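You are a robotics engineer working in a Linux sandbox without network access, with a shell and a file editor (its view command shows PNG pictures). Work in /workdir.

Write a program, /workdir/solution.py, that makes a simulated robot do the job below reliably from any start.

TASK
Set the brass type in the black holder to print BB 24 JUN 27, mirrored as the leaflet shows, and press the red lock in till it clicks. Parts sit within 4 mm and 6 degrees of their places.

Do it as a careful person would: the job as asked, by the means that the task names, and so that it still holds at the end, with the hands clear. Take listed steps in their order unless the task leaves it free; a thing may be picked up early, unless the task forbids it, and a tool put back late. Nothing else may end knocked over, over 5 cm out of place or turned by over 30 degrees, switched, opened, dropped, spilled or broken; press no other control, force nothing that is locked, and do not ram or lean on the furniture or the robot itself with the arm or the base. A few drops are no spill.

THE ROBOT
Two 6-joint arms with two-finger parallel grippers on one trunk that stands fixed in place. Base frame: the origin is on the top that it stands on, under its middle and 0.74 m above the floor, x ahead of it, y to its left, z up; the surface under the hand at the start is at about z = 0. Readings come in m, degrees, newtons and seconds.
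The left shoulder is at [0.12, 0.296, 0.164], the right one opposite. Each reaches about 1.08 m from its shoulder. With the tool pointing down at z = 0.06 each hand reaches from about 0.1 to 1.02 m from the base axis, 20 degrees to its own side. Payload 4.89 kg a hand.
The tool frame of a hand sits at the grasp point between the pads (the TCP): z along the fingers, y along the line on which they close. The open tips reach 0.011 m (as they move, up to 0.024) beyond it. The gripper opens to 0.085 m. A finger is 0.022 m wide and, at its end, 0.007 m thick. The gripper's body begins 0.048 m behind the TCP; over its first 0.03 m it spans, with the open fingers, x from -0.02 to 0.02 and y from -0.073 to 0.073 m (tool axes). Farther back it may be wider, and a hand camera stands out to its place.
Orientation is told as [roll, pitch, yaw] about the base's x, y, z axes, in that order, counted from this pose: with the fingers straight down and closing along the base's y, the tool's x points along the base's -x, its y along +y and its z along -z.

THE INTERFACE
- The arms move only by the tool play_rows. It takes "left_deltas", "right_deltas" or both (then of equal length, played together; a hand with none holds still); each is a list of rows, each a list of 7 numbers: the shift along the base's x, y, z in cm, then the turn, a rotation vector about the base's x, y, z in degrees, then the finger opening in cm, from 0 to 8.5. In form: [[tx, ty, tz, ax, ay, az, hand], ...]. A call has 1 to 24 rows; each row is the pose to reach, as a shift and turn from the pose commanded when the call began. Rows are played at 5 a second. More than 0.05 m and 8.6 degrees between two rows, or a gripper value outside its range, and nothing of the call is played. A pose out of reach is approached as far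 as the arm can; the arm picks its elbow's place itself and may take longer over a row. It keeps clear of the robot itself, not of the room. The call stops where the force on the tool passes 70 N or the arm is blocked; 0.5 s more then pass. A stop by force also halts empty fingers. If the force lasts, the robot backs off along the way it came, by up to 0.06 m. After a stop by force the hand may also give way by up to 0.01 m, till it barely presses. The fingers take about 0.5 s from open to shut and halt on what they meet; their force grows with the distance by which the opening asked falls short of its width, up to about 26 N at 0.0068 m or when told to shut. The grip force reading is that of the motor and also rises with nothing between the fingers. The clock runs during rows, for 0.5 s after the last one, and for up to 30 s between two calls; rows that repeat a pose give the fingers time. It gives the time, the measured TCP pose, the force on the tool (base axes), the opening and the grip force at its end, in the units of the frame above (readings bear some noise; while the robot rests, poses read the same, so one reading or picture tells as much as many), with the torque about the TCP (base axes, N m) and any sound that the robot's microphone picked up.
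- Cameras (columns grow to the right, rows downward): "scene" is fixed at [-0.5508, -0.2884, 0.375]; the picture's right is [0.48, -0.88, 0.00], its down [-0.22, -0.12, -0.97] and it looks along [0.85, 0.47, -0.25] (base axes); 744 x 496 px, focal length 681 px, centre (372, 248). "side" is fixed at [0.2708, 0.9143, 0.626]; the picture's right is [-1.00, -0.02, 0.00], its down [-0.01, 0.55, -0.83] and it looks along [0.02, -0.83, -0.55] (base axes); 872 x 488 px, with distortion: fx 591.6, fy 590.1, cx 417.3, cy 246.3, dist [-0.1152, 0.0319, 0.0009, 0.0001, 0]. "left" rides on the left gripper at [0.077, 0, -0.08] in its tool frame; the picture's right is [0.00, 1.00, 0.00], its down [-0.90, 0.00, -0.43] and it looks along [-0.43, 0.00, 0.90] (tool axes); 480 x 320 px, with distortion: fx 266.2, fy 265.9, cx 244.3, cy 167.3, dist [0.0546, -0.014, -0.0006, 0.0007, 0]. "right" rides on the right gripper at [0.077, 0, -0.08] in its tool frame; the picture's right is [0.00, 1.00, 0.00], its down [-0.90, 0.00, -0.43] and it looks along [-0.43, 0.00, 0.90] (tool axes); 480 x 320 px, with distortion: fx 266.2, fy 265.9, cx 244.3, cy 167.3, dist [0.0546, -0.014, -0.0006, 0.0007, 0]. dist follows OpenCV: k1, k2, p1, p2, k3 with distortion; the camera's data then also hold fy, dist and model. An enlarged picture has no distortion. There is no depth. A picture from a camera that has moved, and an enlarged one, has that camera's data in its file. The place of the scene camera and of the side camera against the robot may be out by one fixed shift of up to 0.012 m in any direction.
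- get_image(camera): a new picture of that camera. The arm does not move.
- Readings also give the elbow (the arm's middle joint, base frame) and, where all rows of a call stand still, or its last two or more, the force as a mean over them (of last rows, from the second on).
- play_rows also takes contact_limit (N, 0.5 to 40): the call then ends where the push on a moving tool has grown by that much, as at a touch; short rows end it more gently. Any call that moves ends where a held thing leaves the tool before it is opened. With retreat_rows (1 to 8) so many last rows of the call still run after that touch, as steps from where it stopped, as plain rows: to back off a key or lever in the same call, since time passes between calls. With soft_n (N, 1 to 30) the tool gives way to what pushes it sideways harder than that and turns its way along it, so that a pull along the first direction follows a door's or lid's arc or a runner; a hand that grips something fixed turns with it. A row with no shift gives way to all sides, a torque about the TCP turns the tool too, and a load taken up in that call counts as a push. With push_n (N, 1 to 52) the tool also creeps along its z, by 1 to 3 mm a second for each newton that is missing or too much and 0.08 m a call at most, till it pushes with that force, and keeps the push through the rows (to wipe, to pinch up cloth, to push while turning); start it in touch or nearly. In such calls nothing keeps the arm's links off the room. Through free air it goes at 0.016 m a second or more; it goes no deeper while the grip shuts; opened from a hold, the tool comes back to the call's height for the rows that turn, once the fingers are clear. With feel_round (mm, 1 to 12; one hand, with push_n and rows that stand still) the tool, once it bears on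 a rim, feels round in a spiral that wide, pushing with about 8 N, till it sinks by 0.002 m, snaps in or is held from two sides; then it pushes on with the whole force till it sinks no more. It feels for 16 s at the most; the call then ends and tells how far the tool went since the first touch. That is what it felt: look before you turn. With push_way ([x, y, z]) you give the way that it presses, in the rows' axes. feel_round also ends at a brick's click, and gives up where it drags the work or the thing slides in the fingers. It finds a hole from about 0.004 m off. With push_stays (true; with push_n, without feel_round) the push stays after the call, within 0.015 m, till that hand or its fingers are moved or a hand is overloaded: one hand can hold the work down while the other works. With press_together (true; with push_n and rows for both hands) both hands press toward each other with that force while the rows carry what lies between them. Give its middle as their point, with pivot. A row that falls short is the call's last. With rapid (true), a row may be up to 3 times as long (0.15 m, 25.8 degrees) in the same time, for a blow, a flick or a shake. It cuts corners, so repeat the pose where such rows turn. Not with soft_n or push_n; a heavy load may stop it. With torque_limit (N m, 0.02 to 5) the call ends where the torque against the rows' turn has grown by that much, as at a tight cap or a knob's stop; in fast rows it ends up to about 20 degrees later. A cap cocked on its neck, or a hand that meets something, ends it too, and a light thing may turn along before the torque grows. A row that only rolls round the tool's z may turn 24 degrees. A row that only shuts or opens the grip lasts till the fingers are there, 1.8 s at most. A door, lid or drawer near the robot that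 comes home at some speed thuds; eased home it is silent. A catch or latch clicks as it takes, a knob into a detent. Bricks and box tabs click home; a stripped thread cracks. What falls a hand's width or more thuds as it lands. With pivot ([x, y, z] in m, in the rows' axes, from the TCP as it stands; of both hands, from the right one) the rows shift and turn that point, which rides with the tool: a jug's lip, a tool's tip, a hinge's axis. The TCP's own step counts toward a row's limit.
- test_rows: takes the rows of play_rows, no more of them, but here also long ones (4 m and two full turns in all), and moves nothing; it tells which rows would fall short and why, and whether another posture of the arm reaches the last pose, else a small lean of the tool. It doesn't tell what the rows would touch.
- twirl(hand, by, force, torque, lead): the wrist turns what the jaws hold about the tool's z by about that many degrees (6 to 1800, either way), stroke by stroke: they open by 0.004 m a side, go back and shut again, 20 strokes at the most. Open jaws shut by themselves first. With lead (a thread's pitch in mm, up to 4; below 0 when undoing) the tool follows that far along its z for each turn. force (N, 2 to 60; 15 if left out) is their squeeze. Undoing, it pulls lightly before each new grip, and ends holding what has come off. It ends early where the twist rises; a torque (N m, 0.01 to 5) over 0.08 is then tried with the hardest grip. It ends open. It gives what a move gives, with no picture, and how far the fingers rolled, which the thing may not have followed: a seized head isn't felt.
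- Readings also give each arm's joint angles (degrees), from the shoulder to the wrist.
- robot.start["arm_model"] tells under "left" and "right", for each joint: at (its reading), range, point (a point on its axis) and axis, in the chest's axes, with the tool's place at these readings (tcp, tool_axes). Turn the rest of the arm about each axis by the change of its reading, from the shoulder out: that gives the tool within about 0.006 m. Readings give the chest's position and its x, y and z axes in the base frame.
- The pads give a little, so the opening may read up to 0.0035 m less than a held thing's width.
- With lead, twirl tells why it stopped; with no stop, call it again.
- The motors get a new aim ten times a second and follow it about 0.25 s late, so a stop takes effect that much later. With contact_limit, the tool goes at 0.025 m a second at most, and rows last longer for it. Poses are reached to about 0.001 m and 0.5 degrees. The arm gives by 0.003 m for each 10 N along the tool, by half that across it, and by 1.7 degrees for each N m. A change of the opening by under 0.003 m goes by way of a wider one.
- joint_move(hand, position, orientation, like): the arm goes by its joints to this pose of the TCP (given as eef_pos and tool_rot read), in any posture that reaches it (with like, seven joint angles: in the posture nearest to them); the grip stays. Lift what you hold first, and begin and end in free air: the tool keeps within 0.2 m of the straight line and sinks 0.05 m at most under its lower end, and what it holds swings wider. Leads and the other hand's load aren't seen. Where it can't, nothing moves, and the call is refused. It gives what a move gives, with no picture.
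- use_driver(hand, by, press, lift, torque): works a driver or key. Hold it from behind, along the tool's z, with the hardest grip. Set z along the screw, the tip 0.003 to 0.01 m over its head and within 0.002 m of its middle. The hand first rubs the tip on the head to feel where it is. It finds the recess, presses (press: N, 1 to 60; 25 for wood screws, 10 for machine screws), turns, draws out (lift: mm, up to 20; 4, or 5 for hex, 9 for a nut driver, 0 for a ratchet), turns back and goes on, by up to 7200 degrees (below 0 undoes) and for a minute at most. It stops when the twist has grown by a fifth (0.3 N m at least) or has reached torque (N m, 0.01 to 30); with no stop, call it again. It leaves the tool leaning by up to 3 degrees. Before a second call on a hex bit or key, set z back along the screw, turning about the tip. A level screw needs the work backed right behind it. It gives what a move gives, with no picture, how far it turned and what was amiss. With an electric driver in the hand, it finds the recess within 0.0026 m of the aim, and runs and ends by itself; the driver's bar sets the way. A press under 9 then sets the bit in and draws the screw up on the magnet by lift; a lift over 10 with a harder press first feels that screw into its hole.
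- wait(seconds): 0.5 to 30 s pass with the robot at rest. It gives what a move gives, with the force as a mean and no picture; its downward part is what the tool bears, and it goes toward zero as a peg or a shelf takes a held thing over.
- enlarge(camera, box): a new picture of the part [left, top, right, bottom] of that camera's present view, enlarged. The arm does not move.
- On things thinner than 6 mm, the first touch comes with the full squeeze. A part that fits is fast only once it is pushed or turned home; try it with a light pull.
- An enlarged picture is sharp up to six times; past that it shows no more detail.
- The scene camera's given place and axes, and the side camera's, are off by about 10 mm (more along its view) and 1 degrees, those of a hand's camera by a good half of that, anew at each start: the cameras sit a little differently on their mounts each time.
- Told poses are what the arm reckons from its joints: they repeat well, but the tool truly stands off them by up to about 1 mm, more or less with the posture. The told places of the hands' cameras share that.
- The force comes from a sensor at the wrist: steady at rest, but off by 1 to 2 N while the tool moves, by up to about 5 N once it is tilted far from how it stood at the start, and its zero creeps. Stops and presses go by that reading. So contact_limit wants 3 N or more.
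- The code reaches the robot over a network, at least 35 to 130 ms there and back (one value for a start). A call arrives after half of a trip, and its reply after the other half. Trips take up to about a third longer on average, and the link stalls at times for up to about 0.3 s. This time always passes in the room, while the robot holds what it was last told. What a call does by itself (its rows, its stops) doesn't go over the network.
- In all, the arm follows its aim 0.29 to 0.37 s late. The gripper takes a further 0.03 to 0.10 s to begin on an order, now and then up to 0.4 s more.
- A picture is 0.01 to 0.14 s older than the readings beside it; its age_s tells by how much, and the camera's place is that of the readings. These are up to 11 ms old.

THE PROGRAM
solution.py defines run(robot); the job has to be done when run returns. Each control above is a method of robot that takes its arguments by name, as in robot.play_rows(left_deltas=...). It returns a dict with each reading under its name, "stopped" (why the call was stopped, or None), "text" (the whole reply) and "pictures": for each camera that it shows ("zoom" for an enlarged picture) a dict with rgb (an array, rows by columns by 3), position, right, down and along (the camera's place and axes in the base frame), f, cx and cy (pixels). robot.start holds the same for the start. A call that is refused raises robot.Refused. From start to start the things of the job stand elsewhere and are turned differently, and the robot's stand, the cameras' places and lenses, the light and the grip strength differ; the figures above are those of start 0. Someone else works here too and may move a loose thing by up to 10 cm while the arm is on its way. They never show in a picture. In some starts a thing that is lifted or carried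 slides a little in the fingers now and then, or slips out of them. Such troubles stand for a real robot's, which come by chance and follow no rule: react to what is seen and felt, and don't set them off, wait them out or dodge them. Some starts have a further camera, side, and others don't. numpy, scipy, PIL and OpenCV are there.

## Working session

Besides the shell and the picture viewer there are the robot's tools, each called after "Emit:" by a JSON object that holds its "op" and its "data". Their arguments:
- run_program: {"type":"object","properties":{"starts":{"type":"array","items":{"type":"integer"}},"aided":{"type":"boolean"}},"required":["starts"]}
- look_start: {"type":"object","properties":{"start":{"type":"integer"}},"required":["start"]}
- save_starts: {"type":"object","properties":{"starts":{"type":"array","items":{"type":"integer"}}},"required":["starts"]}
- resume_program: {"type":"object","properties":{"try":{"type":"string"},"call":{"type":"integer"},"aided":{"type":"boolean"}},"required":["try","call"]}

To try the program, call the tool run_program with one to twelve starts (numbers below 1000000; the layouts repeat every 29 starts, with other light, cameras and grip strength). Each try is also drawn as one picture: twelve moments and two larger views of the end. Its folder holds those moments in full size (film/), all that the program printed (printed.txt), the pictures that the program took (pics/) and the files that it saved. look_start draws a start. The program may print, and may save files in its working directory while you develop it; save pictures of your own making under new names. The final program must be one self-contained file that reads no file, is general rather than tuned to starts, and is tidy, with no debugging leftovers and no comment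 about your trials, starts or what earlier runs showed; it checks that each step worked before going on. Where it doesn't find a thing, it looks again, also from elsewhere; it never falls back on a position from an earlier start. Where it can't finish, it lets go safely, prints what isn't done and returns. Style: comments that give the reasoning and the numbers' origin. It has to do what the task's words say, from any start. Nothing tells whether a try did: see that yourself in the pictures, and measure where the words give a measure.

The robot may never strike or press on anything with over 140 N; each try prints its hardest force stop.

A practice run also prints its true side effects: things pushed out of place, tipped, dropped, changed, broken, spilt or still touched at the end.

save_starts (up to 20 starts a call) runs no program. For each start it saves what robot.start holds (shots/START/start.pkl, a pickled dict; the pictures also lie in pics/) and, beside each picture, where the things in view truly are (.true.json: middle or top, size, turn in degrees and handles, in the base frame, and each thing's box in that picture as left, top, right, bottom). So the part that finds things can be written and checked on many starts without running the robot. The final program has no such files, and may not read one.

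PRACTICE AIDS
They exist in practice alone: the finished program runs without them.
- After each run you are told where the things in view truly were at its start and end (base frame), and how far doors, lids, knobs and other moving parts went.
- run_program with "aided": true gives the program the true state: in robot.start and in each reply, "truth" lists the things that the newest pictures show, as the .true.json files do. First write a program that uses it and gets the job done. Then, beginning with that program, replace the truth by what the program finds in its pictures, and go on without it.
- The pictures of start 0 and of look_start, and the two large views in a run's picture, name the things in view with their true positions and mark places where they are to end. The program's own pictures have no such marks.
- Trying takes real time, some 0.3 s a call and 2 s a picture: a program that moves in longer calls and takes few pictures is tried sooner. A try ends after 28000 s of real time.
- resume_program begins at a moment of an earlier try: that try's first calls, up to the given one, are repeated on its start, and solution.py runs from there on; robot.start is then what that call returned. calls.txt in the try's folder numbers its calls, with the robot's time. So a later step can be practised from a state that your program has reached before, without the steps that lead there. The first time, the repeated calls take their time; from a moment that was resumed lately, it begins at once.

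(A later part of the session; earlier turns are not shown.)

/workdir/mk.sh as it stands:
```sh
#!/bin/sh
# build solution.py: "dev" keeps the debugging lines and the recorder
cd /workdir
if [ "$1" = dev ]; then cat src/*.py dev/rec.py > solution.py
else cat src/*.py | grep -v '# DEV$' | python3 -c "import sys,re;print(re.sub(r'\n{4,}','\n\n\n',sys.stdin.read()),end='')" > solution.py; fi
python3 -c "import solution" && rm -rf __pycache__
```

```bash
cd /workdir && cat src/3_find.py
```

```text
# ---------------------------------------------------------------------------------------
# Finding the things
# ---------------------------------------------------------------------------------------

@dataclass(eq=False)
class Part:
    kind: str
    pose: np.ndarray


def sketch(half, step, patches):
    """A template of rectangles, each given as middle x, y, width, height in mm and value."""
    points = grid(half, step) / MM
    template = np.zeros(points.shape[:2], np.float32)
    for x, y, width, height, value in patches:
        template[np.all(np.abs(points - [x, y]) <= [width / 2, height / 2], axis=2)] = value
    return cv2.GaussianBlur(template, (0, 0), 0.8)


def best_match(view, image, frames, reach, step, templates, allowed):
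    """Slide each template over each frame's plane, with its middle on allowed pixels.

    Gives the best normalised correlation, that template's name and its pose.
    """
    best = (0.0, None, None)
    margin = np.max([template.shape[::-1] for template in templates.values()], axis=0) // 2
    for frame in frames:
        patch = view.flatten(image, frame, reach + margin * step, step)
        gate = view.flatten(allowed, frame, reach + margin * step, step)
        for name, template in templates.items():
            rows, cols = np.array(template.shape) // 2
            scores = cv2.matchTemplate(patch, template, cv2.TM_CCOEFF_NORMED)
            _, score, _, at = cv2.minMaxLoc(scores * gate[rows:-rows, cols:-cols])
            if score > best[0]:
                shift = (at - np.array(scores.shape[::-1]) // 2) * step
                best = (score, name, frame @ pose_of((*shift, 0)))
    return best


def find_holder(view, near=None):
    """The empty holder's pose as this view shows it, or None."""
    step, height = 2 * MM, (RIM + PLATE_TOP) / 2
    template = sketch((0.110, 0.038), step, [(0, 0, *2 * BLOCK / MM, -1)])
    if near is None:
        middle, reach = view.ground(view.camera.size * [0.5, 0.35], height), 0.3
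        frames = [level(*middle, yaw) for yaw in np.arange(0, 180, 5) * DEG]
    else:
        frames, reach = [level(*near[:2, 3], height, yaw_of(near))], 0.04
    light = np.log(view.light + 20)   # so that a brown tray is not taken for black
    score, _, found = best_match(view, light, frames, reach, step, {"block": template},
                                 1 - view.fingers())
    if score < 0.6:
        return None
    # The block alone is the same both ways round; the marks and the label tell them apart.
    fits = [fit(view, found @ level(0, 0, -height, turn), holder_edges,
                [0.01, 0.01, 0.01, 0.02, 0.02, 0.05], [5 * MM, 3 * MM, 2 * MM, MM], view.fingers())
            for turn in (0, np.pi)]
    pose, agreement = max(fits, key=lambda result: result[1])
    whole = view.shows(apply(pose, outline([-BLOCK, BLOCK], RIM)))
    return pose if whole and agreement > 0.5 else None


def calibrate(views, sightings):
    """Find the camera's error on its mount, and the holder, from several views of it.

    Gives the holder's pose and the share of its edges that agree in all the views.
    """
    camera, first = views[0].camera, level(*sightings[0][:2, 3], 0, yaw_of(sightings[0]))
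    # Twice the told errors of a mount; the holder lies flat on the table.
    spread = [0.012] * 3 + [1.2 * DEG] * 3 + [0.02, 0.02, 0.3 * MM, 0.002, 0.002, 0.05]
    poses, step = sightings, None
    for reach in (MM, 1.5 * MM, MM):
        matches = [Matches(view, pose, holder_edges, reach, view.fingers())
                   for view, pose in zip(views, poses)]

        def misfit(s):
            return np.concatenate([m.misfit(nudged(first, s[6:]), nudged(m.view.told, s[:6]))
                                   for m in matches])

        for tolerance in (3 * MM, 0.3 * MM):
            step = solve(misfit, spread, tolerance, step)
        camera.error = step[:6]
        poses = [nudged(first, step[6:])] * len(views)
    holder = level(*poses[0][:2, 3], 0, yaw_of(poses[0]))
    return holder, np.mean([np.mean(np.abs(m.misfit(poses[0])) < 0.8 * MM) for m in matches])


def leaflet_print(step):
    """How dark the leaflet's numbers and drawings are, in mm from the sheet's middle."""
    patches = [(-35, 140, 330, 20, 0.4),                                      # the title
               (-160, 58, 68, 24, 1), (80, -74, 68, 24, 1), (160, -80, 72, 28, 1)]   # holders
    for number in range(8):
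        x, y = number % 5 * 80 - 160, 133 * (number < 5) - 150
        patches.append((x - 32, y + 132, 13, 22, 1))                          # the step's number
        if number:
            patches += [(x, y + 48, 78, 40, 0.6), (x, y + 72, 16, 26, 1.2),   # its drawing
                        (x + 25, y + 132, 15, 22, 1.2)]                       # its part
    return sketch((0.21, 0.15), step, patches)


def find_leaflet(views):
    """The leaflet's pose: the plane on which the views look most like its print. Or None."""
    step = 4 * MM

    def detail(image, size):
        return cv2.GaussianBlur(image, (0, 0), size / 6) - cv2.GaussianBlur(image, (0, 0), size)

    template = detail(leaflet_print(step), 4)
    # Brass, red and black are all dark in blue.
    images = [np.clip(detail(-np.log(view.colour[..., 2] + 20), 9), -0.5, 0.5)
              * (1 - cv2.dilate(view.fingers(), np.ones((15, 15)))) for view in views]

    def sheet(x, y, yaw, half_width):
        plane = level(x, y, 0, yaw) @ pose_of(turn=(LEAFLET_SLOPE, 0, 0)) @ pose_of((0, 0.15, 0))
        return sum(view.flatten(image, plane, (half_width, 0.15), step)
                   for view, image in zip(views, images))

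    def likeness(place, half_width=0.21, method=cv2.TM_CCOEFF_NORMED):
        return cv2.matchTemplate(sheet(*place, half_width), template, method)[0]

    # It faces the robot, to within 40 degrees; the sideways shift comes out of the matching.
    places = list(product(np.arange(0.3, 0.7, 0.008), [0], np.arange(-130, -49, 4) * DEG))
    scores = np.array([likeness(place, 0.65, cv2.TM_CCORR) for place in places])
    index, column = np.unravel_index(scores.argmax(), scores.shape)
    x, y, yaw = places[index]
    shift = (column - scores.shape[1] // 2) * step
    rough = np.array([x + shift * np.cos(yaw), y + shift * np.sin(yaw), yaw])
    simplex = np.vstack([rough, rough + np.diag([0.004, 0.004, 0.03])])
    best = minimize(lambda place: -likeness(place)[0], rough, method="Nelder-Mead",
                    options={"initial_simplex": simplex, "xatol": 0.0005})
    return level(*best.x[:2], 0, best.x[2]) if -best.fun > 0.45 else None


def tints(view):
    """Masks of the brass and of the red pixels. The brown trays lie between the two in hue."""
    red, green, blue = cv2.GaussianBlur(view.colour, (0, 0), 0.8).transpose(2, 0, 1)
    yellow = green - blue
    brass = (yellow > 0.11 * green + 6) & (yellow > 1.3 * (red - green)) & (red > 0.9 * green)
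    scarlet = (red - green > 0.36 * red + 4) & (yellow < 0.1 * red)
    return brass.astype(np.uint8), scarlet.astype(np.uint8)


def bare_table(view):
    """A mask of what is light and grey."""
    light, colour = view.light, view.colour
    grey = np.abs(colour[..., 0] - colour[..., 2]) < 0.15 * light
    return (grey & (light > 0.5 * np.percentile(light, 75))).astype(np.uint8)


def widened(view, mask, margin):
    """The mask grown by about this much on the table."""
    pixels = margin * view.f / view.eye[2, 3]
    return (cv2.distanceTransform(1 - mask, cv2.DIST_L2, 3) <= max(pixels, 1)).astype(np.uint8)


def blobs(view, mask, least=100 * MM ** 2):
    """The mask's patches, largest first: each as its outline on the table and its own mask.

    The least area is under a quarter of the smallest face of a part.
    """
    rings = cv2.findContours(widened(view, mask, MM), cv2.RETR_EXTERNAL, cv2.CHAIN_APPROX_SIMPLE)[0]
    found = []
    for ring in sorted(rings, key=cv2.contourArea, reverse=True):
        blob = paint(view.blank(), ring[:, 0])
        points = view.ground(cv2.convexHull(ring)[:, 0], 0.02)
        if np.count_nonzero(blob & mask) * view.pixel_size(points).mean() ** 2 >= least:
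            found.append((points, blob))
    return found


def match_face(view, kinds, frames, reach, allowed):
    """The top face that fits best on these planes: its score, its kind and its part's pose."""
    step = 0.6 * MM
    if kinds == [LOCK]:   # the lock's sides mirror the table, so its top is the reddest
        image = view.colour @ np.float32([1, -0.5, -0.5])
        templates = {LOCK: sketch(SIZE[LOCK][:2] / 2 + 3 * MM, step, [(0, 0, *SIZE[LOCK][:2] / MM, 1)])}
    else:
        image = view.light
        templates = {kind: -cv2.GaussianBlur(draw_glyphs(kind, step, MM), (0, 0), 1) for kind in kinds}
    image = cv2.GaussianBlur(image, (0, 0), 0.4 * step / view.pixel_size(frames[0][:3, 3]))
    score, kind, face = best_match(view, image, frames, reach, step, templates, allowed)
    return score, kind, kind and face @ pose_of((0, 0, -face_height(kind)))


def face_height(kind):
    """From a part's middle to where its top seems to be: halfway up a slug's strokes."""
    return SIZE[kind][2] / 2 - (kind != LOCK) * RELIEF / 2


STANDING = [4 * MM, 4 * MM, 3 * MM, 0.3 * DEG, 0.3 * DEG, 5 * DEG]   # spread of a standing part


def fit_part(view, kind, guess, spread, hidden):
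    """Refine a part's pose. Gives it and the share of its edges that agree."""
    return fit(view, guess, partial(part_edges, kind), spread,
               [2 * MM, 1.4 * MM, 0.8 * MM, 0.6 * MM], hidden)


def find_parts(view, hidden, floor):
    """The upright parts in an enlarged view, as kinds and poses; floor gives their level."""
    found = []
    for mask, kinds in zip(tints(view), (SLUGS, [LOCK])):
        mask &= 1 - hidden
        while patches := blobs(view, mask):
            points, blob = patches[0]
            middle, reach = points.mean(axis=0), np.ptp(points, axis=0).max() / 2 + 0.01
            z = floor(middle) + SIZE[kinds[0]][2] / 2 + face_height(kinds[0])
            frames = [level(*middle[:2], z, yaw) for yaw in np.arange(0, 360, 6) * DEG]
            score, kind, pose = match_face(view, kinds, frames, min(reach, 0.06),
                                           widened(view, blob, 4 * MM) & (1 - hidden))
            explained = blob
            if score > 0.72:   # the right glyph scores about 0.9, the likest wrong one up to 0.7
                pose, agreement = fit_part(view, kind, pose, STANDING, hidden)
                cover = widened(view, view.silhouette(pose, SIZE[kind]), 2 * MM)
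                if agreement > 0.45 and (cover & blob & mask).any():
                    found.append(Part(kind, pose))
                    explained = cover
            mask &= 1 - explained
    return found


def refind(view, kind, guess, spread, hidden, reach=8 * MM):
    """A part's pose near the guess, or None where the view doesn't show it there."""
    frames = [guess @ level(0, 0, face_height(kind), turn * spread[5]) for turn in (0, -1, 1)]
    score, found, pose = match_face(view, [LOCK] if kind == LOCK else SLUGS, frames, reach, 1 - hidden)
    if score < 0.6 or found != kind:
        print("  refind", kind, "score", round(score, 2), found)  # DEV
        return None
    pose, agreement = fit_part(view, kind, pose, spread, hidden)
    print("  refind", kind, round(score, 2), round(agreement, 2), fmt(inverse(guess) @ pose))  # DEV
    return pose if agreement > 0.4 else None
```

```bash
cd /workdir && cat src/4_arm.py src/5_bench.py
```

```text
# ---------------------------------------------------------------------------------------
# An arm
# ---------------------------------------------------------------------------------------

ROW_SHIFT, ROW_TURN = 0.04, 8 * DEG     # a little under the most that one row may do
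ROWS_A_CALL = 20                        # keeps the turn of a call under half a round
WIDE = 0.085                            # fully open, the fingers hide least of the picture
DOWN = np.diag([-1.0, 1.0, -1.0, 1.0])  # the tool's axes at roll, pitch and yaw zero
WRIST, WRIST_OFFSET = 0.242, 0.134      # arm model: behind the TCP, beside the arm's plane


class Trouble(Exception):
    """A step did not work; the text says what was seen or felt."""


def tool_at(position, yaw=0.0, pitch=0.0, roll=0.0):
    turn = Rotation.from_euler("xyz", [roll, pitch, yaw]).as_rotvec()
    return pose_of(position, turn) @ DOWN


@lru_cache(None)
def hand_balls(opening):
    """The hand in tool axes: points on the fingers, then the camera, palm and wrist."""
    points = [np.linspace(left, right, 5) for finger in finger_sections(opening)
              for pair in pairwise(finger) for section in np.linspace(*pair, 3)
              for left, right in (section[[0, 2]], section[[1, 3]])]
    balls = [(0.082, 0, -0.088, 0.027), (0.05, 0, -0.1, 0.015), (0, 0, -WRIST, 0.062)]
    balls += [(0, 0, z, 0.044) for z in (-0.11, -0.14, -0.17, -0.2)]
    return np.vstack([np.pad(np.vstack(points), [(0, 0), (0, 1)]), balls])


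class Arm:
    """One arm with its gripper and its camera."""

    def __init__(self, robot, name):
        self.robot, self.name, self.reading = robot, name, robot.start
        self.side = 1 if name == "left" else -1
        self.foot = np.array(robot.start["arm_model"][name]["point"][0][:2])
        self.camera = Camera(robot.start["pictures"][name], self.pose)
        # Rows count from the commanded pose. Joint friction leaves the measured pose some
        # 0.3 mm off it, so the commanded one is kept here.
        self.aim, self.grip = self.pose, WIDE

    @property
    def pose(self):
        roll, pitch, yaw = np.array(self.reading[self.name + "_tool_rot"]) * DEG
        return tool_at(self.reading[self.name + "_eef_pos"], yaw, pitch, roll)

    @property
    def opening(self):
        return self.reading[self.name + "_opening"]

    @property
    def force(self):
        return np.array(self.reading[self.name + "_wrist_force"])

    def heading(self, pose):
        """The yaw at which the last joint would stand in the middle of its range."""
        x, y = apply(pose, (0, 0, -WRIST))[:2] - self.foot
        return np.arctan2(y, x) + self.side * np.arcsin(min(WRIST_OFFSET / np.hypot(x, y), 1))

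    def coordinates(self, pose):
        """Position, yaw, pitch and roll, with the yaw counted as the last joint winds."""
        roll, pitch, yaw = Rotation.from_matrix((pose @ DOWN)[:3, :3]).as_euler("xyz")
        heading = self.heading(pose)
        return np.array([*pose[:3, 3], heading + wrap(yaw - heading), pitch, roll])

    def path(self, way, shift=ROW_SHIFT, turn=ROW_TURN):
        """Poses in even steps along a way, without its first one."""
        poses = []
        for a, b in pairwise(map(self.coordinates, way)):
            turned = np.hypot(b[3] - a[3], b[4] - a[4]) + abs(b[5] - a[5])
            count = int(np.ceil(max(np.linalg.norm((b - a)[:3]) / shift, turned / turn)))
            poses += [tool_at(c[:3], *c[3:]) for c in np.linspace(a, b, count + 1)[1:]]
        return poses or [way[-1]]

    def hull(self, pose, opening):
        """Balls, as rows of x, y, z and radius, that take in the hand and the wrist."""
        heading = self.heading(pose)
        across = np.array([-np.sin(heading), np.cos(heading), 0])
        back = np.cross(across, pose[:3, 2])
        knuckle = apply(pose, (0, 0, -WRIST)) + 0.1 * back / np.linalg.norm(back)
        hand = hand_balls(opening)
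        return np.vstack([np.column_stack([apply(pose, hand[:, :3]), hand[:, 3]]),
                          [*knuckle, 0.06], [*(knuckle + self.side * 0.127 * across), 0.06]])

    def rows(self, poses):
        rows = [[*(pose - self.aim)[:3, 3] * 100, *turn_of(pose @ inverse(self.aim)) / DEG,
                 self.grip * 100] for pose in poses]
        return {self.name + "_deltas": np.array(rows).tolist()}

    def reaches(self, way):
        """Whether the arm can follow this way from where it is without meeting the robot."""
        poses = self.path([self.aim, *way], shift=0.5, turn=50 * DEG)
        if any(abs(self.coordinates(pose)[3] - self.heading(pose)) > 168 * DEG for pose in way):
            return False   # the last joint ends at 175 degrees
        try:
            return "every row is in reach" in self.robot.test_rows(**self.rows(poses))["text"]
        except self.robot.Refused:
            return False

    def play(self, poses, **options):
        """Pass through these poses, a row each. Says whether the last one was reached."""
        for first in range(0, len(poses), ROWS_A_CALL):
            batch = poses[first:first + ROWS_A_CALL]
            self.reading = self.robot.play_rows(**self.rows(batch), **options)
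            stopped = bool(self.reading["stopped"])
            self.aim = batch[-1].copy()
            if stopped or "push_n" in options:
                self.aim[2, 3] = self.pose[2, 3]   # such stops come on the way down
            off = inverse(self.aim) @ self.pose
            astray = np.linalg.norm(off[:3, 3]) > 2 * MM or np.linalg.norm(turn_of(off)) > 1.5 * DEG
            # A tenth of each small miss is taken over, so that the kept pose cannot drift.
            self.aim = self.pose if astray else nudged(self.aim, 0.1 * np.r_[off[:3, 3], turn_of(off)])
            if stopped or astray:
                return False
        return True

    def move(self, *way, shift=ROW_SHIFT):
        """Follow a way through free air."""
        if not self.play(self.path([self.aim, *way], shift)):
            raise Trouble(f"the {self.name} arm stopped short: {self.reading['stopped']}")

    def feel(self, goal, shift, force=4.0):
        """Move to the goal unless something is touched. Says whether the goal was reached."""
        return self.play(self.path([self.aim, goal], shift), contact_limit=force)

        self.grip = opening
        self.play([self.aim] * 4)   # the fingers may take 0.4 s to begin and 0.5 s to move

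    def look(self, points=None):
        """A picture of all that the camera sees, or enlarged round these points."""
        camera, size = self.camera, self.camera.size
        middle, zoom = size / 2, 1.0
        if points is not None:
            seen = apply(inverse(nudged(self.pose @ camera.mount, camera.error)), points)
            pixels = seen[:, :2] / np.maximum(seen[:, 2:], 0.01) * camera.f + camera.centre
            low, high = np.clip([pixels.min(axis=0), pixels.max(axis=0)], 0, size)
            middle = (low + high) / 2
            zoom = np.clip(np.min(size / np.maximum(high - low, 1)), 1, 6)
        corner = np.clip(middle - size / zoom / 2, 0, size - size / zoom)
        box = [*corner, *np.minimum(corner + size / zoom, size)]
        picture = self.robot.enlarge(camera=self.name, box=list(map(float, box)))["pictures"]["zoom"]
        if points is None:
            camera.learn_colour_cast(picture["rgb"])
        return View(picture, camera, self.opening)


# ---------------------------------------------------------------------------------------
# What is known of the table, and ways over it
# ---------------------------------------------------------------------------------------

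CARRY = 0.095   # TCP height at which a held part clears the slugs in the holder by 1 cm
HIGH = 0.34     # TCP height at which the fingers clear the leaflet by 5 cm

# The robot's camera mast with its foot and bracket. The robot's own checks leave the
# hand cameras out, so it is kept clear of here.
MAST = [(pose_of((0, 0, 0.043)), (0.092, 0.092, 0.086)),
        (pose_of((-0.026, 0, 0.095)), (0.19, 0.056, 0.022)),
        (pose_of((-0.06, 0, 0.45)), (0.16, 0.04, 0.7))]

# A map of the table before the robot: its middle, half sizes and cell size.
MAP = level(0.32, 0, 0, 0), (0.22, 0.36), 5 * MM

# The turns that bring each face of a part down, the upright one first.
FACES = [pose_of(turn=np.array(turn) * DEG) for turn in
         [(0, 0, 0), (90, 0, 0), (-90, 0, 0), (0, 90, 0), (0, -90, 0), (180, 0, 0)]]


@dataclass
class Grip:
    tool: np.ndarray   # in the part's frame
    width: float
    plain: bool        # from straight above and across the 28 mm, as the pocket needs it

    @property
    def opening(self):
        return round(self.width + 9 * MM, 4)   # parts may stand as little as 16 mm apart


def face_down(tool):
    """The most upright way to set a part down from this grip, leaning 50 degrees at most."""
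    return next(face for face in FACES if (face @ tool)[2, 2] < -np.cos(51 * DEG))


def grips(part):
    """All the ways to take a part as it lies, each with the lean that it takes."""
    face = max(FACES, key=lambda face: face[2, :3] @ part.pose[2, :3])
    size = np.abs(face[:3, :3]) @ SIZE[part.kind]
    for pitch, quarter in product(np.array([0, 15, -15, 30, -30, 45, -45]) * DEG, range(4)):
        plain = face is FACES[0] and pitch == 0 and quarter % 2 == 0
        # In the pocket the 22 mm wide fingers must not overlap the part set before.
        along = max(0, 11.5 * MM - size[0] / 2) * plain
        # 12.5 mm under the top the tips stay above the pocket's rim and the trays' rims.
        tips = max(size[2] - 12.5 * MM, (4 + 11 * abs(np.sin(pitch))) * MM) - size[2] / 2
        width = size[1 - quarter % 2]
        tool = tool_at((along, 0, tips), quarter * 90 * DEG, pitch) @ pose_of((0, 0, -tip_reach(width)))
        yield Grip(inverse(face) @ tool, width, plain), abs(pitch)


class Bench:
    """The things on the table, as last seen."""

    def __init__(self):
        self.holder = self.leaflet = None
        self.loose, self.placed = [], {}   # placed: by index in the row
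        self.bare = np.zeros(grid(*MAP[1:]).shape[:2], np.uint8)

    @property
    def parts(self):
        return self.loose + list(self.placed.values())

    def note(self, part):
        """Take in a sighting. It replaces what stood there, or the oldest of its kind."""
        self.loose = [other for other in self.loose if apart(other.pose, part.pose) > 12 * MM]
        self.loose.append(part)
        alike = [other for other in self.parts if other.kind == part.kind]
        if len(alike) > max(1, ROW.count(part.kind)):
            self.loose.remove(alike[0])

    def floor(self, point):
        """The level under a point: the pocket's floor, else between table and tray floor."""
        local = apply(inverse(self.holder), point)
        return FLOOR if np.all(np.abs(local[:2]) < BLOCK) else TRAY_FLOOR / 2

    def leaflet_corners(self):
        width, depth, height = LEAFLET
        section = [(0, 0), (height / np.tan(LEAFLET_SLOPE), height), (depth, 0)]
        return apply(self.leaflet, [(x, y, z) for x in (-width / 2, width / 2) for y, z in section])

    def hidden(self, view, parts):
        """The pixels that the fingers, the leaflet or these parts take up."""
        mask = paint(view.fingers(), view.project(self.leaflet_corners()))
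        for part in parts:
            mask |= view.silhouette(part.pose, SIZE[part.kind] + 3 * MM)
        return mask

    def clearance(self, balls, ignore=None):
        """The least distance of these balls from anything but the part to ignore."""
        points, radii = balls[:, :3], balls[:, 3]
        # The leaflet and the mast are known to some 4 mm, the rest to a millimetre.
        x, y, z = apply(inverse(self.leaflet), points).T
        front = z * np.cos(LEAFLET_SLOPE) - y * np.sin(LEAFLET_SLOPE)
        leaflet = np.max([front, np.abs(x) - LEAFLET[0] / 2, y - LEAFLET[1], z - LEAFLET[2]], axis=0)
        gaps = [z, leaflet - 4 * MM] + [box_distance(points, *box) - 4 * MM for box in MAST]
        boxes = [(self.holder, (*2 * BLOCK, 2 * MARK_TOP)), (self.holder, (*-2 * PLATE[0], 2 * PLATE_TOP))]
        boxes += [(part.pose, SIZE[part.kind]) for part in self.parts if part is not ignore]
        return np.min(np.array(gaps + [box_distance(points, *box) for box in boxes]) - radii)

    def room(self, arm, way, opening, ignore=None, load=None):
        """The clearance of a hand along a way; load is points that ride with the tool."""
        balls = []
        for pose in arm.path(way, shift=0.012):
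            balls.append(arm.hull(pose, opening))
            if load is not None:
                balls.append(np.pad(apply(pose, load), [(0, 0), (0, 1)]))
        return self.clearance(np.vstack(balls), ignore)

    def route(self, arm, goal, opening, load=None, then=()):
        """The lowest clear way to the goal, from which the arm can go on as told; or None.

        It leads straight there, or turns the hand over the holder, where there is most room.
        """
        def over(pose, height, place=None):
            moved = raised(pose, max(0, height - pose[2, 3]))
            if place is not None:
                moved[:2, 3] = place[:2, 3]
            return moved

        for height in (CARRY, 0.2, HIGH):
            up, down = over(arm.aim, height), over(goal, height)
            middle = [over(pose, height, self.holder) for pose in (arm.aim, goal)]
            for way in ([up, down, goal], [up, *middle, down, goal], [up, middle[1], down, goal]):
                if self.room(arm, way, opening, load=load) > 2 * MM and arm.reaches([*way, *then]):
                    return way
        return None

    def free_spots(self, near):
        """Places on the bare table with room for a part and the fingers, the best first."""
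        middle, half, step = MAP
        points = apply(middle, np.pad(grid(half, step), [(0, 0), (0, 0), (0, 1)]))[::4, ::4]
        bare = cv2.distanceTransform(np.pad(self.bare, 1), cv2.DIST_L2, 3)[1:-1, 1:-1] * step
        spots = [point for point in points[bare[::4, ::4] > 0.034]   # the longest slug needs 26 mm
                 if self.clearance(np.array([[*point[:2], 0.04, 0]])) > 0.035]
        # Near the holder both arms reach straight down.
        return sorted(spots, key=lambda point: np.linalg.norm(point[:2] - self.holder[:2, 3])
                      + 0.3 * np.linalg.norm(point[:2] - near[:2, 3]))
```

```bash
cd /workdir && cat src/6_job.py; cat dev/rec.py dev/env.py dev/lg.py
```

```text
# ---------------------------------------------------------------------------------------
# The job
# ---------------------------------------------------------------------------------------

# The pocket is 4.6 mm longer than the row. Gaps of 0.4 mm leave the lock 2.2 mm to go in.
GAP = 0.4 * MM
PLACES = [sum(SIZE[kind][0] + GAP for kind in ROW[:index + 1]) - SIZE[ROW[index]][0] / 2 - POCKET[0]
          for index in range(len(ROW))]
PLACES[-1] = POCKET[0] - 0.6 * MM - SIZE[LOCK][0] / 2   # where the lock's catch holds it

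# Poses to search the table from, as x, y to the arm's own side, pitch in degrees. The first
# three take in that arm's half; the others see past the fingers, the leaflet and the mast.
OUTLOOKS = [(0.32, 0.16, 30), (0.38, 0.27, 0), (0.34, 0.02, 5),
            (0.40, 0.36, 32), (0.28, 0.02, 32), (0.52, 0.42, 0), (0.52, 0.22, 10), (0.42, 0.10, 20)]


class Job:
    def __init__(self, robot):
        self.arms = [Arm(robot, "right"), Arm(robot, "left")]
        self.arm = None    # the one at work; the other is parked
        self.bench = Bench()
        self.load = None   # what the hand holds: a Part with its pose in tool axes
        self.clicked = False

    # ----- Getting about -----

    def park(self, arm):
        """Out to the arm's own side, where it leaves the other all the table."""
        spot = tool_at((0.38, arm.side * 0.56, HIGH + 0.02))
        if arm is self.arm and self.bench.leaflet is not None:
            self.go(spot)
        else:
            arm.move(raised(arm.aim, max(0, HIGH - arm.aim[2, 3])), spot)

    def use(self, arm):
        if self.arm not in (None, arm):
            self.park(self.arm)
        self.arm = arm

    def way_to(self, goal, then=()):
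        load = self.load and apply(self.load.pose, corners(SIZE[self.load.kind]))
        return self.bench.route(self.arm, goal, self.arm.grip or round(self.arm.opening, 3), load, then)

    def follow(self, way):
        self.arm.move(*way, shift=0.025 if self.load else ROW_SHIFT)
        self.check_hold()

    def go(self, goal):
        way = self.way_to(goal)
        if way is None:
            raise Trouble(f"no clear way for the {self.arm.name} hand")
        self.follow(way)

    def check_hold(self):
        if self.load and self.arm.opening < 10 * MM:
            kind, self.load = self.load.kind, None
            raise Trouble(f"{kind} slipped out of the fingers")

    # ----- Looking -----

    def prepare(self):
        """Calibrate each hand's camera and let it search its half of the table."""
        for arm in self.arms:
            arm.move(raised(arm.aim, max(0, HIGH - arm.aim[2, 3])))
        self.park(self.arms[1])
        for arm in self.arms:
            self.use(arm)
            self.find_fixtures()
            for outlook in OUTLOOKS[:3]:
                self.scan_from(*outlook)

    def find_fixtures(self):
        """Find the holder and the leaflet, and calibrate this hand's camera on the holder."""
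        arm, bench, overviews = self.arm, self.bench, []
        for x, y in [(0.30, 0), (0.30, 0.1), (0.24, -0.1), (0.38, -0.1), (0.36, 0.2)]:
            for pitch in (-15, 12):
                arm.move(tool_at((x, y * arm.side, HIGH + 0.02), 0, pitch * DEG))
                overviews.append(arm.look())
            holder = find_holder(overviews[-1])
            leaflet = find_leaflet(overviews[-2:]) if bench.leaflet is None else bench.leaflet
            if holder is None or leaflet is None:
                continue
            bench.holder, bench.leaflet = holder, leaflet
            if self.calibrate_camera():
                # With the camera's true place the same pictures tell the leaflet's better.
                better = find_leaflet(overviews[-2:])
                bench.leaflet = leaflet if better is None else better
                print("leaflet", fmt(bench.leaflet @ pose_of((0, 0.1015, 0))))  # DEV
                return
        raise Trouble("the holder or the leaflet was not found")

    def calibrate_camera(self):
        """Three yaws tell a camera's shift from the holder's, two distances its tilt."""
        arm, bench = self.arm, self.bench
        plate = apply(bench.holder, outline(PLATE + [[-0.02], [0.02]], PLATE_TOP))
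        views, sightings = [], []
        for yaw, distance in [(0, 0.34), (0, 0.2), (90, 0.25), (90, 0.36), (-90, 0.36), (-90, 0.25)]:
            # The holder is to show 12 degrees above the picture's middle, clear of the fingers.
            tool = tool_at((0, 0, 0), yaw * DEG)
            eye = tool @ arm.camera.mount @ pose_of(turn=(12 * DEG, 0, 0))
            tool[:3, 3] = bench.holder[:3, 3] - apply(eye, (0, 0, distance))
            way = self.way_to(tool)
            if way is not None:
                self.follow(way)
                view = arm.look(plate)
                sighting = find_holder(view, bench.holder)
                if sighting is not None:
                    views.append(view)
                    sightings.append(sighting)
        print("calibration views", len(views))  # DEV
        if len(views) < 4:
            return False
        holder, agreement = calibrate(views, sightings)
        print("calibrated", arm.name, round(agreement, 2), fmt(holder), fmt(nudged(np.eye(4), arm.camera.error)))  # DEV
        if agreement < 0.8:
            arm.camera.error = np.zeros(6)
            return False
        bench.holder = holder
        return True

    def scan_from(self, x, y, pitch):
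        way = self.way_to(tool_at((x, y * self.arm.side, HIGH), 0, pitch * DEG))
        if way is not None:
            self.follow(way)
            self.scan()

    def scan(self):
        """Note the bare table, and read each patch of brass or red that is not yet known."""
        arm, bench = self.arm, self.bench
        wide = arm.look()
        bench.bare |= wide.flatten(bare_table(wide) & (1 - bench.hidden(wide, [])), *MAP)
        unread = np.bitwise_or(*tints(wide))
        while patches := blobs(wide, unread & (1 - widened(wide, bench.hidden(wide, bench.parts), 3 * MM))):
            points, blob = patches[0]
            unread &= 1 - blob
            x, y, _ = points.mean(axis=0)
            if not (-0.1 < x < 0.75 and abs(y) < 0.6) or np.ptp(points, axis=0).max() > 0.2:
                continue   # on another table, or far too large for a few parts
            view = arm.look(np.vstack([points + corner for corner in corners([0.06, 0.06, 0])]))
            for part in find_parts(view, bench.hidden(view, bench.placed.values()), bench.floor):
                bench.note(part)
                print("  found", part.kind, fmt(part.pose))  # DEV

    def locate(self, kind):
        """A loose part of this kind. Where none is known, it is looked for, first nearby."""
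        def known():
            parts = [part for part in self.bench.loose if part.kind == kind]
            return min(parts, key=lambda part: apart(part.pose, self.bench.holder), default=None)

        def searches():
            arm = self.arm
            for height in (0.2, HIGH):
                way = self.way_to(raised(arm.aim, height - arm.aim[2, 3]))
                if way is not None:
                    self.follow(way)
                    yield self.scan()
            for outlooks, arm in product((OUTLOOKS[:3], OUTLOOKS[3:]), self.arms_from(self.arm)):
                self.use(arm)
                arm.set_grip(WIDE)
                for outlook in outlooks:
                    yield self.scan_from(*outlook)

        if known() is None and not any(known() for _ in searches()):
            raise Lost(f"{kind} was not found")
        return known()

    def arms_from(self, first):
        return sorted(self.arms, key=lambda arm: arm is not first)

    def see(self, part, spread=STANDING, reach=8 * MM):
        """A part's pose, from a new picture of where it should be; or None."""
        view = self.arm.look(apply(part.pose, corners(SIZE[part.kind] + 2 * reach)))
        return refind(view, part.kind, part.pose, spread, view.fingers(), reach)

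    # ----- Taking a part -----

    def plan_grip(self, part):
        """Choose an arm, a grip and a way to above the part."""
        y, bench = part.pose[1, 3], self.bench
        nearer = self.arm if abs(y) < 0.1 else next(arm for arm in self.arms if arm.side * y > 0)
        for arm in self.arms_from(nearer):
            options = []
            for grip, lean in grips(part):
                tool = part.pose @ grip.tool
                room = bench.room(arm, [above(tool), tool], grip.opening, part)
                turn = abs(arm.coordinates(tool)[3] - arm.heading(tool))
                # Standing it up counts most, then saving a second grip, then room and ease.
                cost = (-10 * face_down(grip.tool)[2, 2] - 5 * grip.plain + lean + 0.1 * turn
                        + 0.3 * (grip.width != SIZE[part.kind][1]) - 100 * min(room, 6 * MM))
                if room > MM:
                    options.append((cost, grip, tool))
            self.use(arm)
            for _, grip, tool in sorted(options, key=lambda option: option[0]):
                if arm.grip != grip.opening:
                    arm.grip = grip.opening
                way = self.way_to(above(tool), then=[tool])
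                if way is not None:
                    return grip, way
        raise Lost(f"{part.kind} is out of reach")

    def confirm(self, part):
        """Look at a loose part again, and forget it if it is gone. Someone may move it."""
        pose = self.see(part)
        if pose is None:
            self.bench.loose.remove(part)
            raise Trouble(f"{part.kind} is no longer where it was seen")
        # Its height is the least sure, so it goes along the line of sight to a known level.
        foot = apply(pose, corners(SIZE[part.kind]))[:, 2].min()
        sink = min((z - foot for z in (0, TRAY_FLOOR, FLOOR)), key=abs)
        sight = pose[:3, 3] - apply(self.arm.pose, self.arm.camera.mount[:3, 3])
        part.pose = pose_of(sight * sink / sight[2]) @ pose if abs(sink) < 2.5 * MM else pose

    def pick(self, part):
        """Take the part and lift it. Says whether the grip is fit for the pocket."""
        grip, way = self.plan_grip(part)
        arm = self.arm
        print("pick", part.kind, arm.name, "plain" if grip.plain else fmt(grip.tool @ DOWN), len(way))  # DEV
        self.follow(way)
        self.confirm(part)
        tool = part.pose @ grip.tool
        arm.move(above(tool))
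        arm.feel(tool, 4 * MM)
        self.confirm(part)
        tool = part.pose @ grip.tool
        miss = np.linalg.norm((tool - arm.pose)[:3, 3])
        if miss > 6 * MM or np.linalg.norm(turn_of(inverse(tool) @ arm.pose)) > 8 * DEG:
            raise Trouble(f"the fingers did not come down beside {part.kind}")
        if miss > MM:
            arm.feel(tool, MM)
        arm.set_grip(0.0)
        if abs(arm.opening - grip.width) > 3.5 * MM:   # by that much the pads may give
            raise Trouble(f"the fingers closed on {arm.opening / MM:.0f} mm, not on {part.kind}")
        # The pads square the part and centre it between them.
        shift = (inverse(arm.pose) @ part.pose @ grip.tool)[:3, 3] * [1, 0, 1]
        self.bench.loose.remove(part)
        self.load = Part(part.kind, pose_of(shift) @ inverse(grip.tool))
        self.follow([above(arm.aim)])
        return grip.plain

    def release(self):
        """Open just clear of the part and rise. Gives the part as it should now stand."""
        arm = self.arm
        part = Part(self.load.kind, arm.pose @ self.load.pose)
        arm.set_grip(round(arm.opening + 8 * MM, 3))
        self.load = None
        arm.move(raised(arm.aim, 0.02), above(arm.aim), shift=0.02)
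        return part

    def set_aside(self):
        """Stand the held part on the bare table, so that it can be taken from above."""
        arm, bench, load = self.arm, self.bench, self.load
        face = face_down(inverse(load.pose))
        height = np.abs(face[2, :3]) @ SIZE[load.kind] / 2
        for spot in bench.free_spots(arm.aim)[:60]:
            options = [level(*spot[:2], height, yaw) @ face for yaw in np.arange(0, 360, 30) * DEG]
            options.sort(key=lambda pose: abs(arm.coordinates(pose @ inverse(load.pose))[3]
                                              - arm.coordinates(arm.aim)[3]))
            for pose in options:
                tool = pose @ inverse(load.pose)
                again = [pose @ grip.tool for grip, _ in grips(Part(load.kind, pose)) if grip.plain]
                if bench.room(arm, [above(tool), tool], round(arm.opening + 8 * MM, 3)) < 2 * MM:
                    continue
                if again and max(bench.room(arm, [above(t), t], 0.037) for t in again) < 2.4 * MM:
                    continue
                way = self.way_to(above(tool), then=[tool])
                if way is not None:
                    print("aside", fmt(pose), len(way))  # DEV
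                    self.follow(way)
                    arm.feel(raised(tool, 8 * MM), 4 * MM)
                    arm.feel(raised(tool, -3 * MM), MM)
                    self.check_hold()
                    print("  stands", fmt(inverse(pose) @ arm.pose @ load.pose), arm.force)  # DEV
                    self.release()
                    bench.note(Part(load.kind, pose))
                    return
        raise Lost(f"there is no free place to put {load.kind} down")

    # ----- Setting a part -----

    def seat(self, index, holder):
        return holder @ pose_of((PLACES[index], 0, FLOOR + SIZE[ROW[index]][2] / 2))

    def measure(self):
        """Look at the held part and at the holder from one pose; gives the holder's pose.

        The arm's and the camera's own errors are then the same in both, and drop out.
        """
        arm, bench, load = self.arm, self.bench, self.load
        held = Part(load.kind, arm.pose @ load.pose)
        # Between the pads it can only slide, and turn about the line on which they close.
        pose = self.see(held, [5 * MM, MM, 5 * MM, 0.5 * DEG, 8 * DEG, 0.5 * DEG], 10 * MM)
        if pose is None:
            raise Trouble(f"{load.kind} is not seen in the fingers as it was taken")
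        held.pose, load.pose = pose, inverse(arm.pose) @ pose
        view = arm.look(apply(bench.holder, outline(PLATE, PLATE_TOP)))
        holder, agreement = fit(view, bench.holder, holder_edges, [MM, MM, 0.3 * MM, 1e-3, 1e-3, 3e-3],
                                [2 * MM, 1.2 * MM, 0.8 * MM], bench.hidden(view, bench.parts + [held]))
        print("  holder", round(agreement, 2), fmt(inverse(bench.holder) @ holder), "held", fmt(load.pose @ DOWN))  # DEV
        return holder if agreement > 0.5 else bench.holder

    def insert(self, index):
        """Lower the held part into its place in the row and let go of it."""
        arm, bench, load = self.arm, self.bench, self.load
        # A slug goes in 2 mm clear of the one before and is slid up to it on the floor. The
        # lock goes in at the middle of the gap that is left.
        lead = -0.4 * MM if load.kind == LOCK else 2 * MM
        for across in np.array([0, 0.6, -0.6, 1.1, -1.1]) * MM:
            self.go(above(self.seat(index, bench.holder) @ inverse(load.pose)))
            seat = self.seat(index, self.measure())
            home = seat @ inverse(load.pose)
            entry = seat @ pose_of((lead, across, 0)) @ inverse(load.pose)
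            if bench.room(arm, [above(entry), entry], round(arm.opening, 3), bench.placed.get(index - 1)) < 0:
                raise Trouble(f"{load.kind} has slid too far in the fingers")
            arm.move(above(entry))
            if arm.feel(raised(entry, RIM - FLOOR + 3 * MM), 4 * MM):
                print("  over", fmt(inverse(raised(seat, 0.013)) @ arm.pose @ load.pose))  # DEV
                arm.feel(raised(entry, -2 * MM), 1.2 * MM)
            self.check_hold()
            height = (arm.pose - entry)[2, 3]
            print("  down", fmt(inverse(seat) @ arm.pose @ load.pose), arm.force, bool(arm.reading["stopped"]))  # DEV
            if height < 4 * MM or "snap" in arm.reading["text"]:   # on the rim it would be 10 mm
                break
        else:
            raise Trouble(f"{load.kind} does not go into the pocket")
        if load.kind == LOCK:
            self.press_lock()
        else:
            arm.feel(raised(home, (arm.aim - home)[2, 3]), 0.8 * MM, force=6)
            print("  slid", fmt(inverse(seat) @ arm.pose @ load.pose), arm.force, bool(arm.reading["stopped"]))  # DEV
        part = self.release()
        part.pose = self.see(Part(part.kind, seat))
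        if part.pose is None:
            raise Trouble(f"{part.kind} is not seen in its place")
        bench.note(part)

    def press_lock(self):
        """Press harder step by step till the catch is heard."""
        arm = self.arm
        for force in (None, 10, 20, 30):
            if force:
                arm.feel(raised(arm.aim, -0.4 * MM * force), MM, force)   # the arm gives 0.3 mm a newton
            if "snap" in arm.reading["text"]:
                self.clicked = True
                return
        raise Trouble("the lock did not click")

    def sits(self, part, index):
        """Whether a part is in its place, to well within the 4 mm and 6 degrees allowed."""
        off = inverse(self.seat(index, self.bench.holder)) @ part.pose
        if part.kind == LOCK and off[0, 0] < 0:
            off = off @ level(0, 0, 0, np.pi)   # it is the same both ways round
        return np.linalg.norm(off[:3, 3]) < 3 * MM and np.linalg.norm(turn_of(off)) < 4.5 * DEG

    def recover(self):
        """Come clear with an empty hand; what it still holds is put down on the table."""
        arm = self.arm
        if self.load and arm.opening < 10 * MM:
            self.load = None
        if not self.load:
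            arm.set_grip(round(max(arm.opening + 8 * MM, 0.037), 3) if arm.grip == 0 else arm.grip)
        self.follow([above(arm.aim)])
        if self.load:
            self.set_aside()

    def set_part(self, index):
        kind, bench = ROW[index], self.bench
        for _ in range(10):
            try:
                if self.load:
                    self.recover()
                part = self.locate(kind)
                if self.sits(part, index) and (kind != LOCK or self.clicked):
                    bench.loose.remove(part)
                    bench.placed[index] = part
                    print(f"{kind} is set.")
                    print("  at", fmt(inverse(self.seat(index, bench.holder)) @ part.pose), REC.t)  # DEV
                    return
                if self.pick(part):
                    self.insert(index)
                else:
                    self.set_aside()
            except Trouble as trouble:
                print(f"Trying again: {trouble}.")
                self.recover()
        raise Lost(f"{kind} could not be set")

    def do(self):
        self.prepare()
        for index in range(len(ROW)):
            self.set_part(index)
        self.park(self.arm)


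def above(tool):
    return raised(tool, max(0, CARRY - tool[2, 3]))


class Lost(Exception):
    """The job cannot go on."""


def run(robot):
    Job(robot).do()


# ---- development only: record all calls ----
import pickle as _pk, time as _tm, traceback as _tb
class _Rec:
    def __init__(s, r): s._r=r; s.start=r.start; s.Refused=r.Refused; s.log=[]; s.t=0.
    def __getattr__(s, n):
        f=getattr(s._r,n)
        def g(**k):
            try: out=f(**k)
            except s._r.Refused as e:
                print('REFUSED',n,e); s.log.append((n,k,('refused',str(e)))); raise
            o=dict(out)
            if o.get('pictures'):
                o['pictures']={c:dict(p,rgb=cv2.imencode('.png',p['rgb'])[1]) for c,p in o['pictures'].items()}
            s.log.append((n,k,o)); s.t=out.get('time',s.t)
            if n=='play_rows' and 'heard' in out['text']: print('   [',len(s.log),[l for l in out['text'].split('\n') if 'heard' in l],']')
            return out
        return g
_run=run
def run(robot):
    global REC
    REC=r=_Rec(robot); t=_tm.process_time()
    try: _run(r)
    except Exception: print(_tb.format_exc())
    finally:
        st=dict(r.start); st['pictures']={k:v for k,v in st['pictures'].items() if k in('left','right')}
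        _pk.dump((st,r.log),open('log.pkl','wb')); print('calls',len(r.log),'cpu',round(_tm.process_time()-t,1),'time',r.t)
import sys,glob,pickle,time
sys.path.insert(0,'/workdir/dev');sys.path.insert(0,'/workdir')
exec(''.join(open(f).read() for f in sorted(glob.glob('/workdir/src/*.py'))))
from lg import load
short={'best before':'BB','four':'4','seven':'7','two':'2','three':'3','five':'5','june':'JUN','july':'JUL','january':'JAN','type lock':'lock'}
def nm(t):
    n=t['name'].replace(' type slug','').replace('figure ','');return short.get(n,n)
def views(path):
    st,log=load(path);last=st
    tool=lambda r,h:tool_at(r[h+'_eef_pos'],*(np.array(r[h+'_tool_rot'])*DEG)[::-1])
    cams={h:Camera(st['pictures'][h],tool(st,h)) for h in('left','right')};V=[]
    for i,(n,k,o) in enumerate(log):
        if not isinstance(o,dict):continue
        if 'left_opening' in o:last=o
        if n=='enlarge':
            h=k['camera'];p=o['pictures']['zoom'];wide=k['box'][2]-k['box'][0]>479
            if wide:cams[h].learn_colour_cast(p['rgb'])
            v=View(p,cams[h],last[h+'_opening']);v.hand=h;v.truth=o.get('truth');v.call=i+1;v.wide=wide;V.append(v)
    return V
def tile(ims,cols,out='/tmp/a.png'):
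    ims=list(ims)+[ims[0]*0]*(-len(ims)%cols)
    cv2.imwrite(out,np.vstack([np.hstack(ims[i:i+cols]) for i in range(0,len(ims),cols)]))
def things(v):
    T=v.truth;return T['things'] if isinstance(T,dict) else T
def alltruth(V):
    return list({(t['name'],tuple(t['centre'])):t for v in V for t in things(v)}.values())
import pickle,cv2,numpy as np,glob,json
def load(path):
    st,log=pickle.load(open(path+'/log.pkl','rb'))
    for n,k,o in log:
        if isinstance(o,dict) and o.get('pictures'):
            for p in o['pictures'].values(): p['rgb']=cv2.imdecode(p['rgb'],1)
    return st,log
```

```bash
cd /workdir && ./mk.sh dev && ls runs | tail -5
```

```text
013_start13
013_start17
013_start24
013_start28
013_start6
```

Emit:
{"op": "run_program", "data": {"starts": [0]}}

```text
start 0: the program ran to its end; ended at 320 s after 397 calls; force stops 0; side effects: none; picture: runs/014_start0/film.png
truly, at the start (base frame, m): figure seven type slug middle [0.443, 0.42, 0.013], turned -11.0 degrees; figure two type slug middle [0.393, 0.058, 0.013], turned 21.0 degrees; june type slug middle [0.161, -0.105, 0.013], turned 28.0 degrees; figure four type slug middle [0.066, 0.122, 0.013], turned 112.0 degrees; figure two type slug middle [0.219, 0.083, 0.013], turned -107.0 degrees; best before type slug middle [0.481, -0.217, 0.013], turned -19.0 degrees; type lock middle [0.205, 0.035, 0.017], turned -59.0 degrees; leaflet middle [0.595, 0.078, 0.133], turned -106.0 degrees; july type slug middle [0.29, -0.225, 0.018], turned -88.0 degrees; figure five type slug middle [0.29, 0.335, 0.018], turned -88.0 degrees; figure three type slug middle [0.36, 0.27, 0.018], turned -92.0 degrees; word tray middle [0.325, -0.27, 0.006], turned -90.0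 degrees; january type slug middle [0.36, -0.315, 0.018], turned -87.0 degrees; figure tray middle [0.325, 0.27, 0.006], turned -90.0 degrees
truly, at the end (base frame, m): figure seven type slug middle [0.325, 0.073, 0.029], turned -90.0 degrees; figure two type slug middle [0.397, -0.042, 0.008], turned 112.0 degrees; june type slug middle [0.325, 0.026, 0.029], turned -90.0 degrees; figure four type slug middle [0.325, -0.004, 0.029], turned -90.0 degrees; figure two type slug middle [0.325, 0.056, 0.029], turned -90.0 degrees; best before type slug middle [0.481, -0.217, 0.013], turned -19.0 degrees; type lock middle [0.205, 0.035, 0.017], turned -59.0 degrees; leaflet middle [0.595, 0.078, 0.133], turned -106.0 degrees; july type slug middle [0.29, -0.225, 0.018], turned -88.0 degrees; word tray middle [0.325, -0.27, 0.006], turned -90.0 degrees; january type slug middle [0.36, -0.315, 0.018], turned -87.0 degrees; figure five type slug middle [0.29, 0.335, 0.018], turned -88.0 degrees; figure three type slug middle [0.36, 0.27, 0.018], turned -92.0 degrees
 one.
pick 2 left plain 3
  refind 2 0.87 0.98 ([-2.45, -1.11, -2.81], [-0.14, 0.29, 0.22])
  refind 2 0.84 0.99 ([-0.07, -0.08, 0.27], [0.04, 0.21, 0.27])
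  refind 2 0.86 0.97 ([-0.71, 0.7, 0.53], [0.06, 0.64, 0.47])
  holder 0.95 ([-0.02, 0.25, -0.21], [-0.01, 0.01, -0.06]) held ([4.46, 0.7, 23.63], [-0.06, 0.64, -0.47])
  over ([1.9, 0.26, -0.28], [-0.03, -0.06, 0.06])
  down ([2.15, 0.56, 0.93], [-0.03, 0.04, 0.06]) [-0.1  0.1  0.7] True
  slid ([0.8, -0.14, 1.02], [-0.03, -0.06, 0.06]) [ 0.9 -0.4 -0.1] False
  refind 2 score 0.91 7
Trying again: 2 is not seen in its place.
  found 2 ([324.49, 55.43, 30.56], [-0.03, -0.06, -89.93])
2 is set.
  at ([0.72, -0.12, 1.56], [0.02, -0.05, -0.01]) 189.0
pick JUN right plain 3
  refind JUN 0.91 0.98 ([0.21, -1.07, 1.29], [0.14, -0.21, -0.13])
  refind JUN 0.82 0.9 ([0.59, 0.26, -0.86], [0.02, -0.21, 0.02])
  refind JUN 0.71 0.92 ([1.59, -0.56, -0.04], [0.12, 0.3, -0.11])
  holder 0.98 ([-0.03, -0.48, 0.01], [0.01, -0.01, -0.28]) held ([-1.49, -0.56, 23.71], [-0.12, 0.3, 0.11])
  over ([2.01, -0.32, -0.41], [-0.09, 0.0, 0.2])
  down ([2.11, -0.02, 0.09], [-0.09, 0.0, 0.2]) [ 0.3 -0.2 -1.9] True
  slid ([0.25, -0.19, 0.29], [0.01, -0.1, 0.1]) [ 2.  -1.3 -2.2] False
  refind JUN 0.76 0.88 ([0.13, -0.09, 0.53], [-0.03, 0.56, 0.01])
JUN is set.
  at ([0.09, -0.45, 0.53], [-0.02, 0.55, -0.27]) 220.7
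pick 4 left plain 3
  refind 4 0.89 0.89 ([3.04, 0.76, -1.98], [-0.04, -0.16, 0.21])
  refind 4 0.85 0.93 ([0.16, -0.05, 0.19], [0.02, -0.2, 0.17])
  refind 4 0.86 0.85 ([2.93, 0.31, 0.87], [-0.03, 0.22, 0.13])
  holder 0.94 ([0.33, 0.06, 0.23], [-0.02, -0.02, 0.05]) held ([-0.03, -0.31, 23.08], [-0.34, 0.05, 179.87])
  over ([1.89, 0.39, 0.19], [-0.11, 0.04, -0.19])
  down ([1.99, 0.39, 0.69], [-0.11, 0.04, -0.19]) [ 0.4 -0.1  0.1] True
  slid ([1.13, 0.19, 0.49], [-0.11, -0.06, -0.19]) [-0.7 -3.  -0.4] False
  refind 4 0.85 0.89 ([1.26, 0.43, 1.62], [0.07, 0.44, -0.15])
4 is set.
  at ([1.58, 0.5, 1.85], [0.06, 0.42, -0.1]) 253.1
Traceback (most recent call last):
  File "solution.py", line 1399, in run
    try: _run(r)
         ~~~~^^^
  File "solution.py", line 1375, in run
    Job(robot).do()
    ~~~~~~~~~~~~~^^
  File "solution.py", line 1362, in do
    self.set_part(index)
    ~~~~~~~~~~~~~^^^^^^^
  File "solution.py", line 1343, in set_part
    part = self.locate(kind)
  File "solution.py", line 1136, in locate
    raise Lost(f"{kind} was not found")
<run_path>.Lost: 2 was not found

calls 397 cpu 21.6 time 320.0
```

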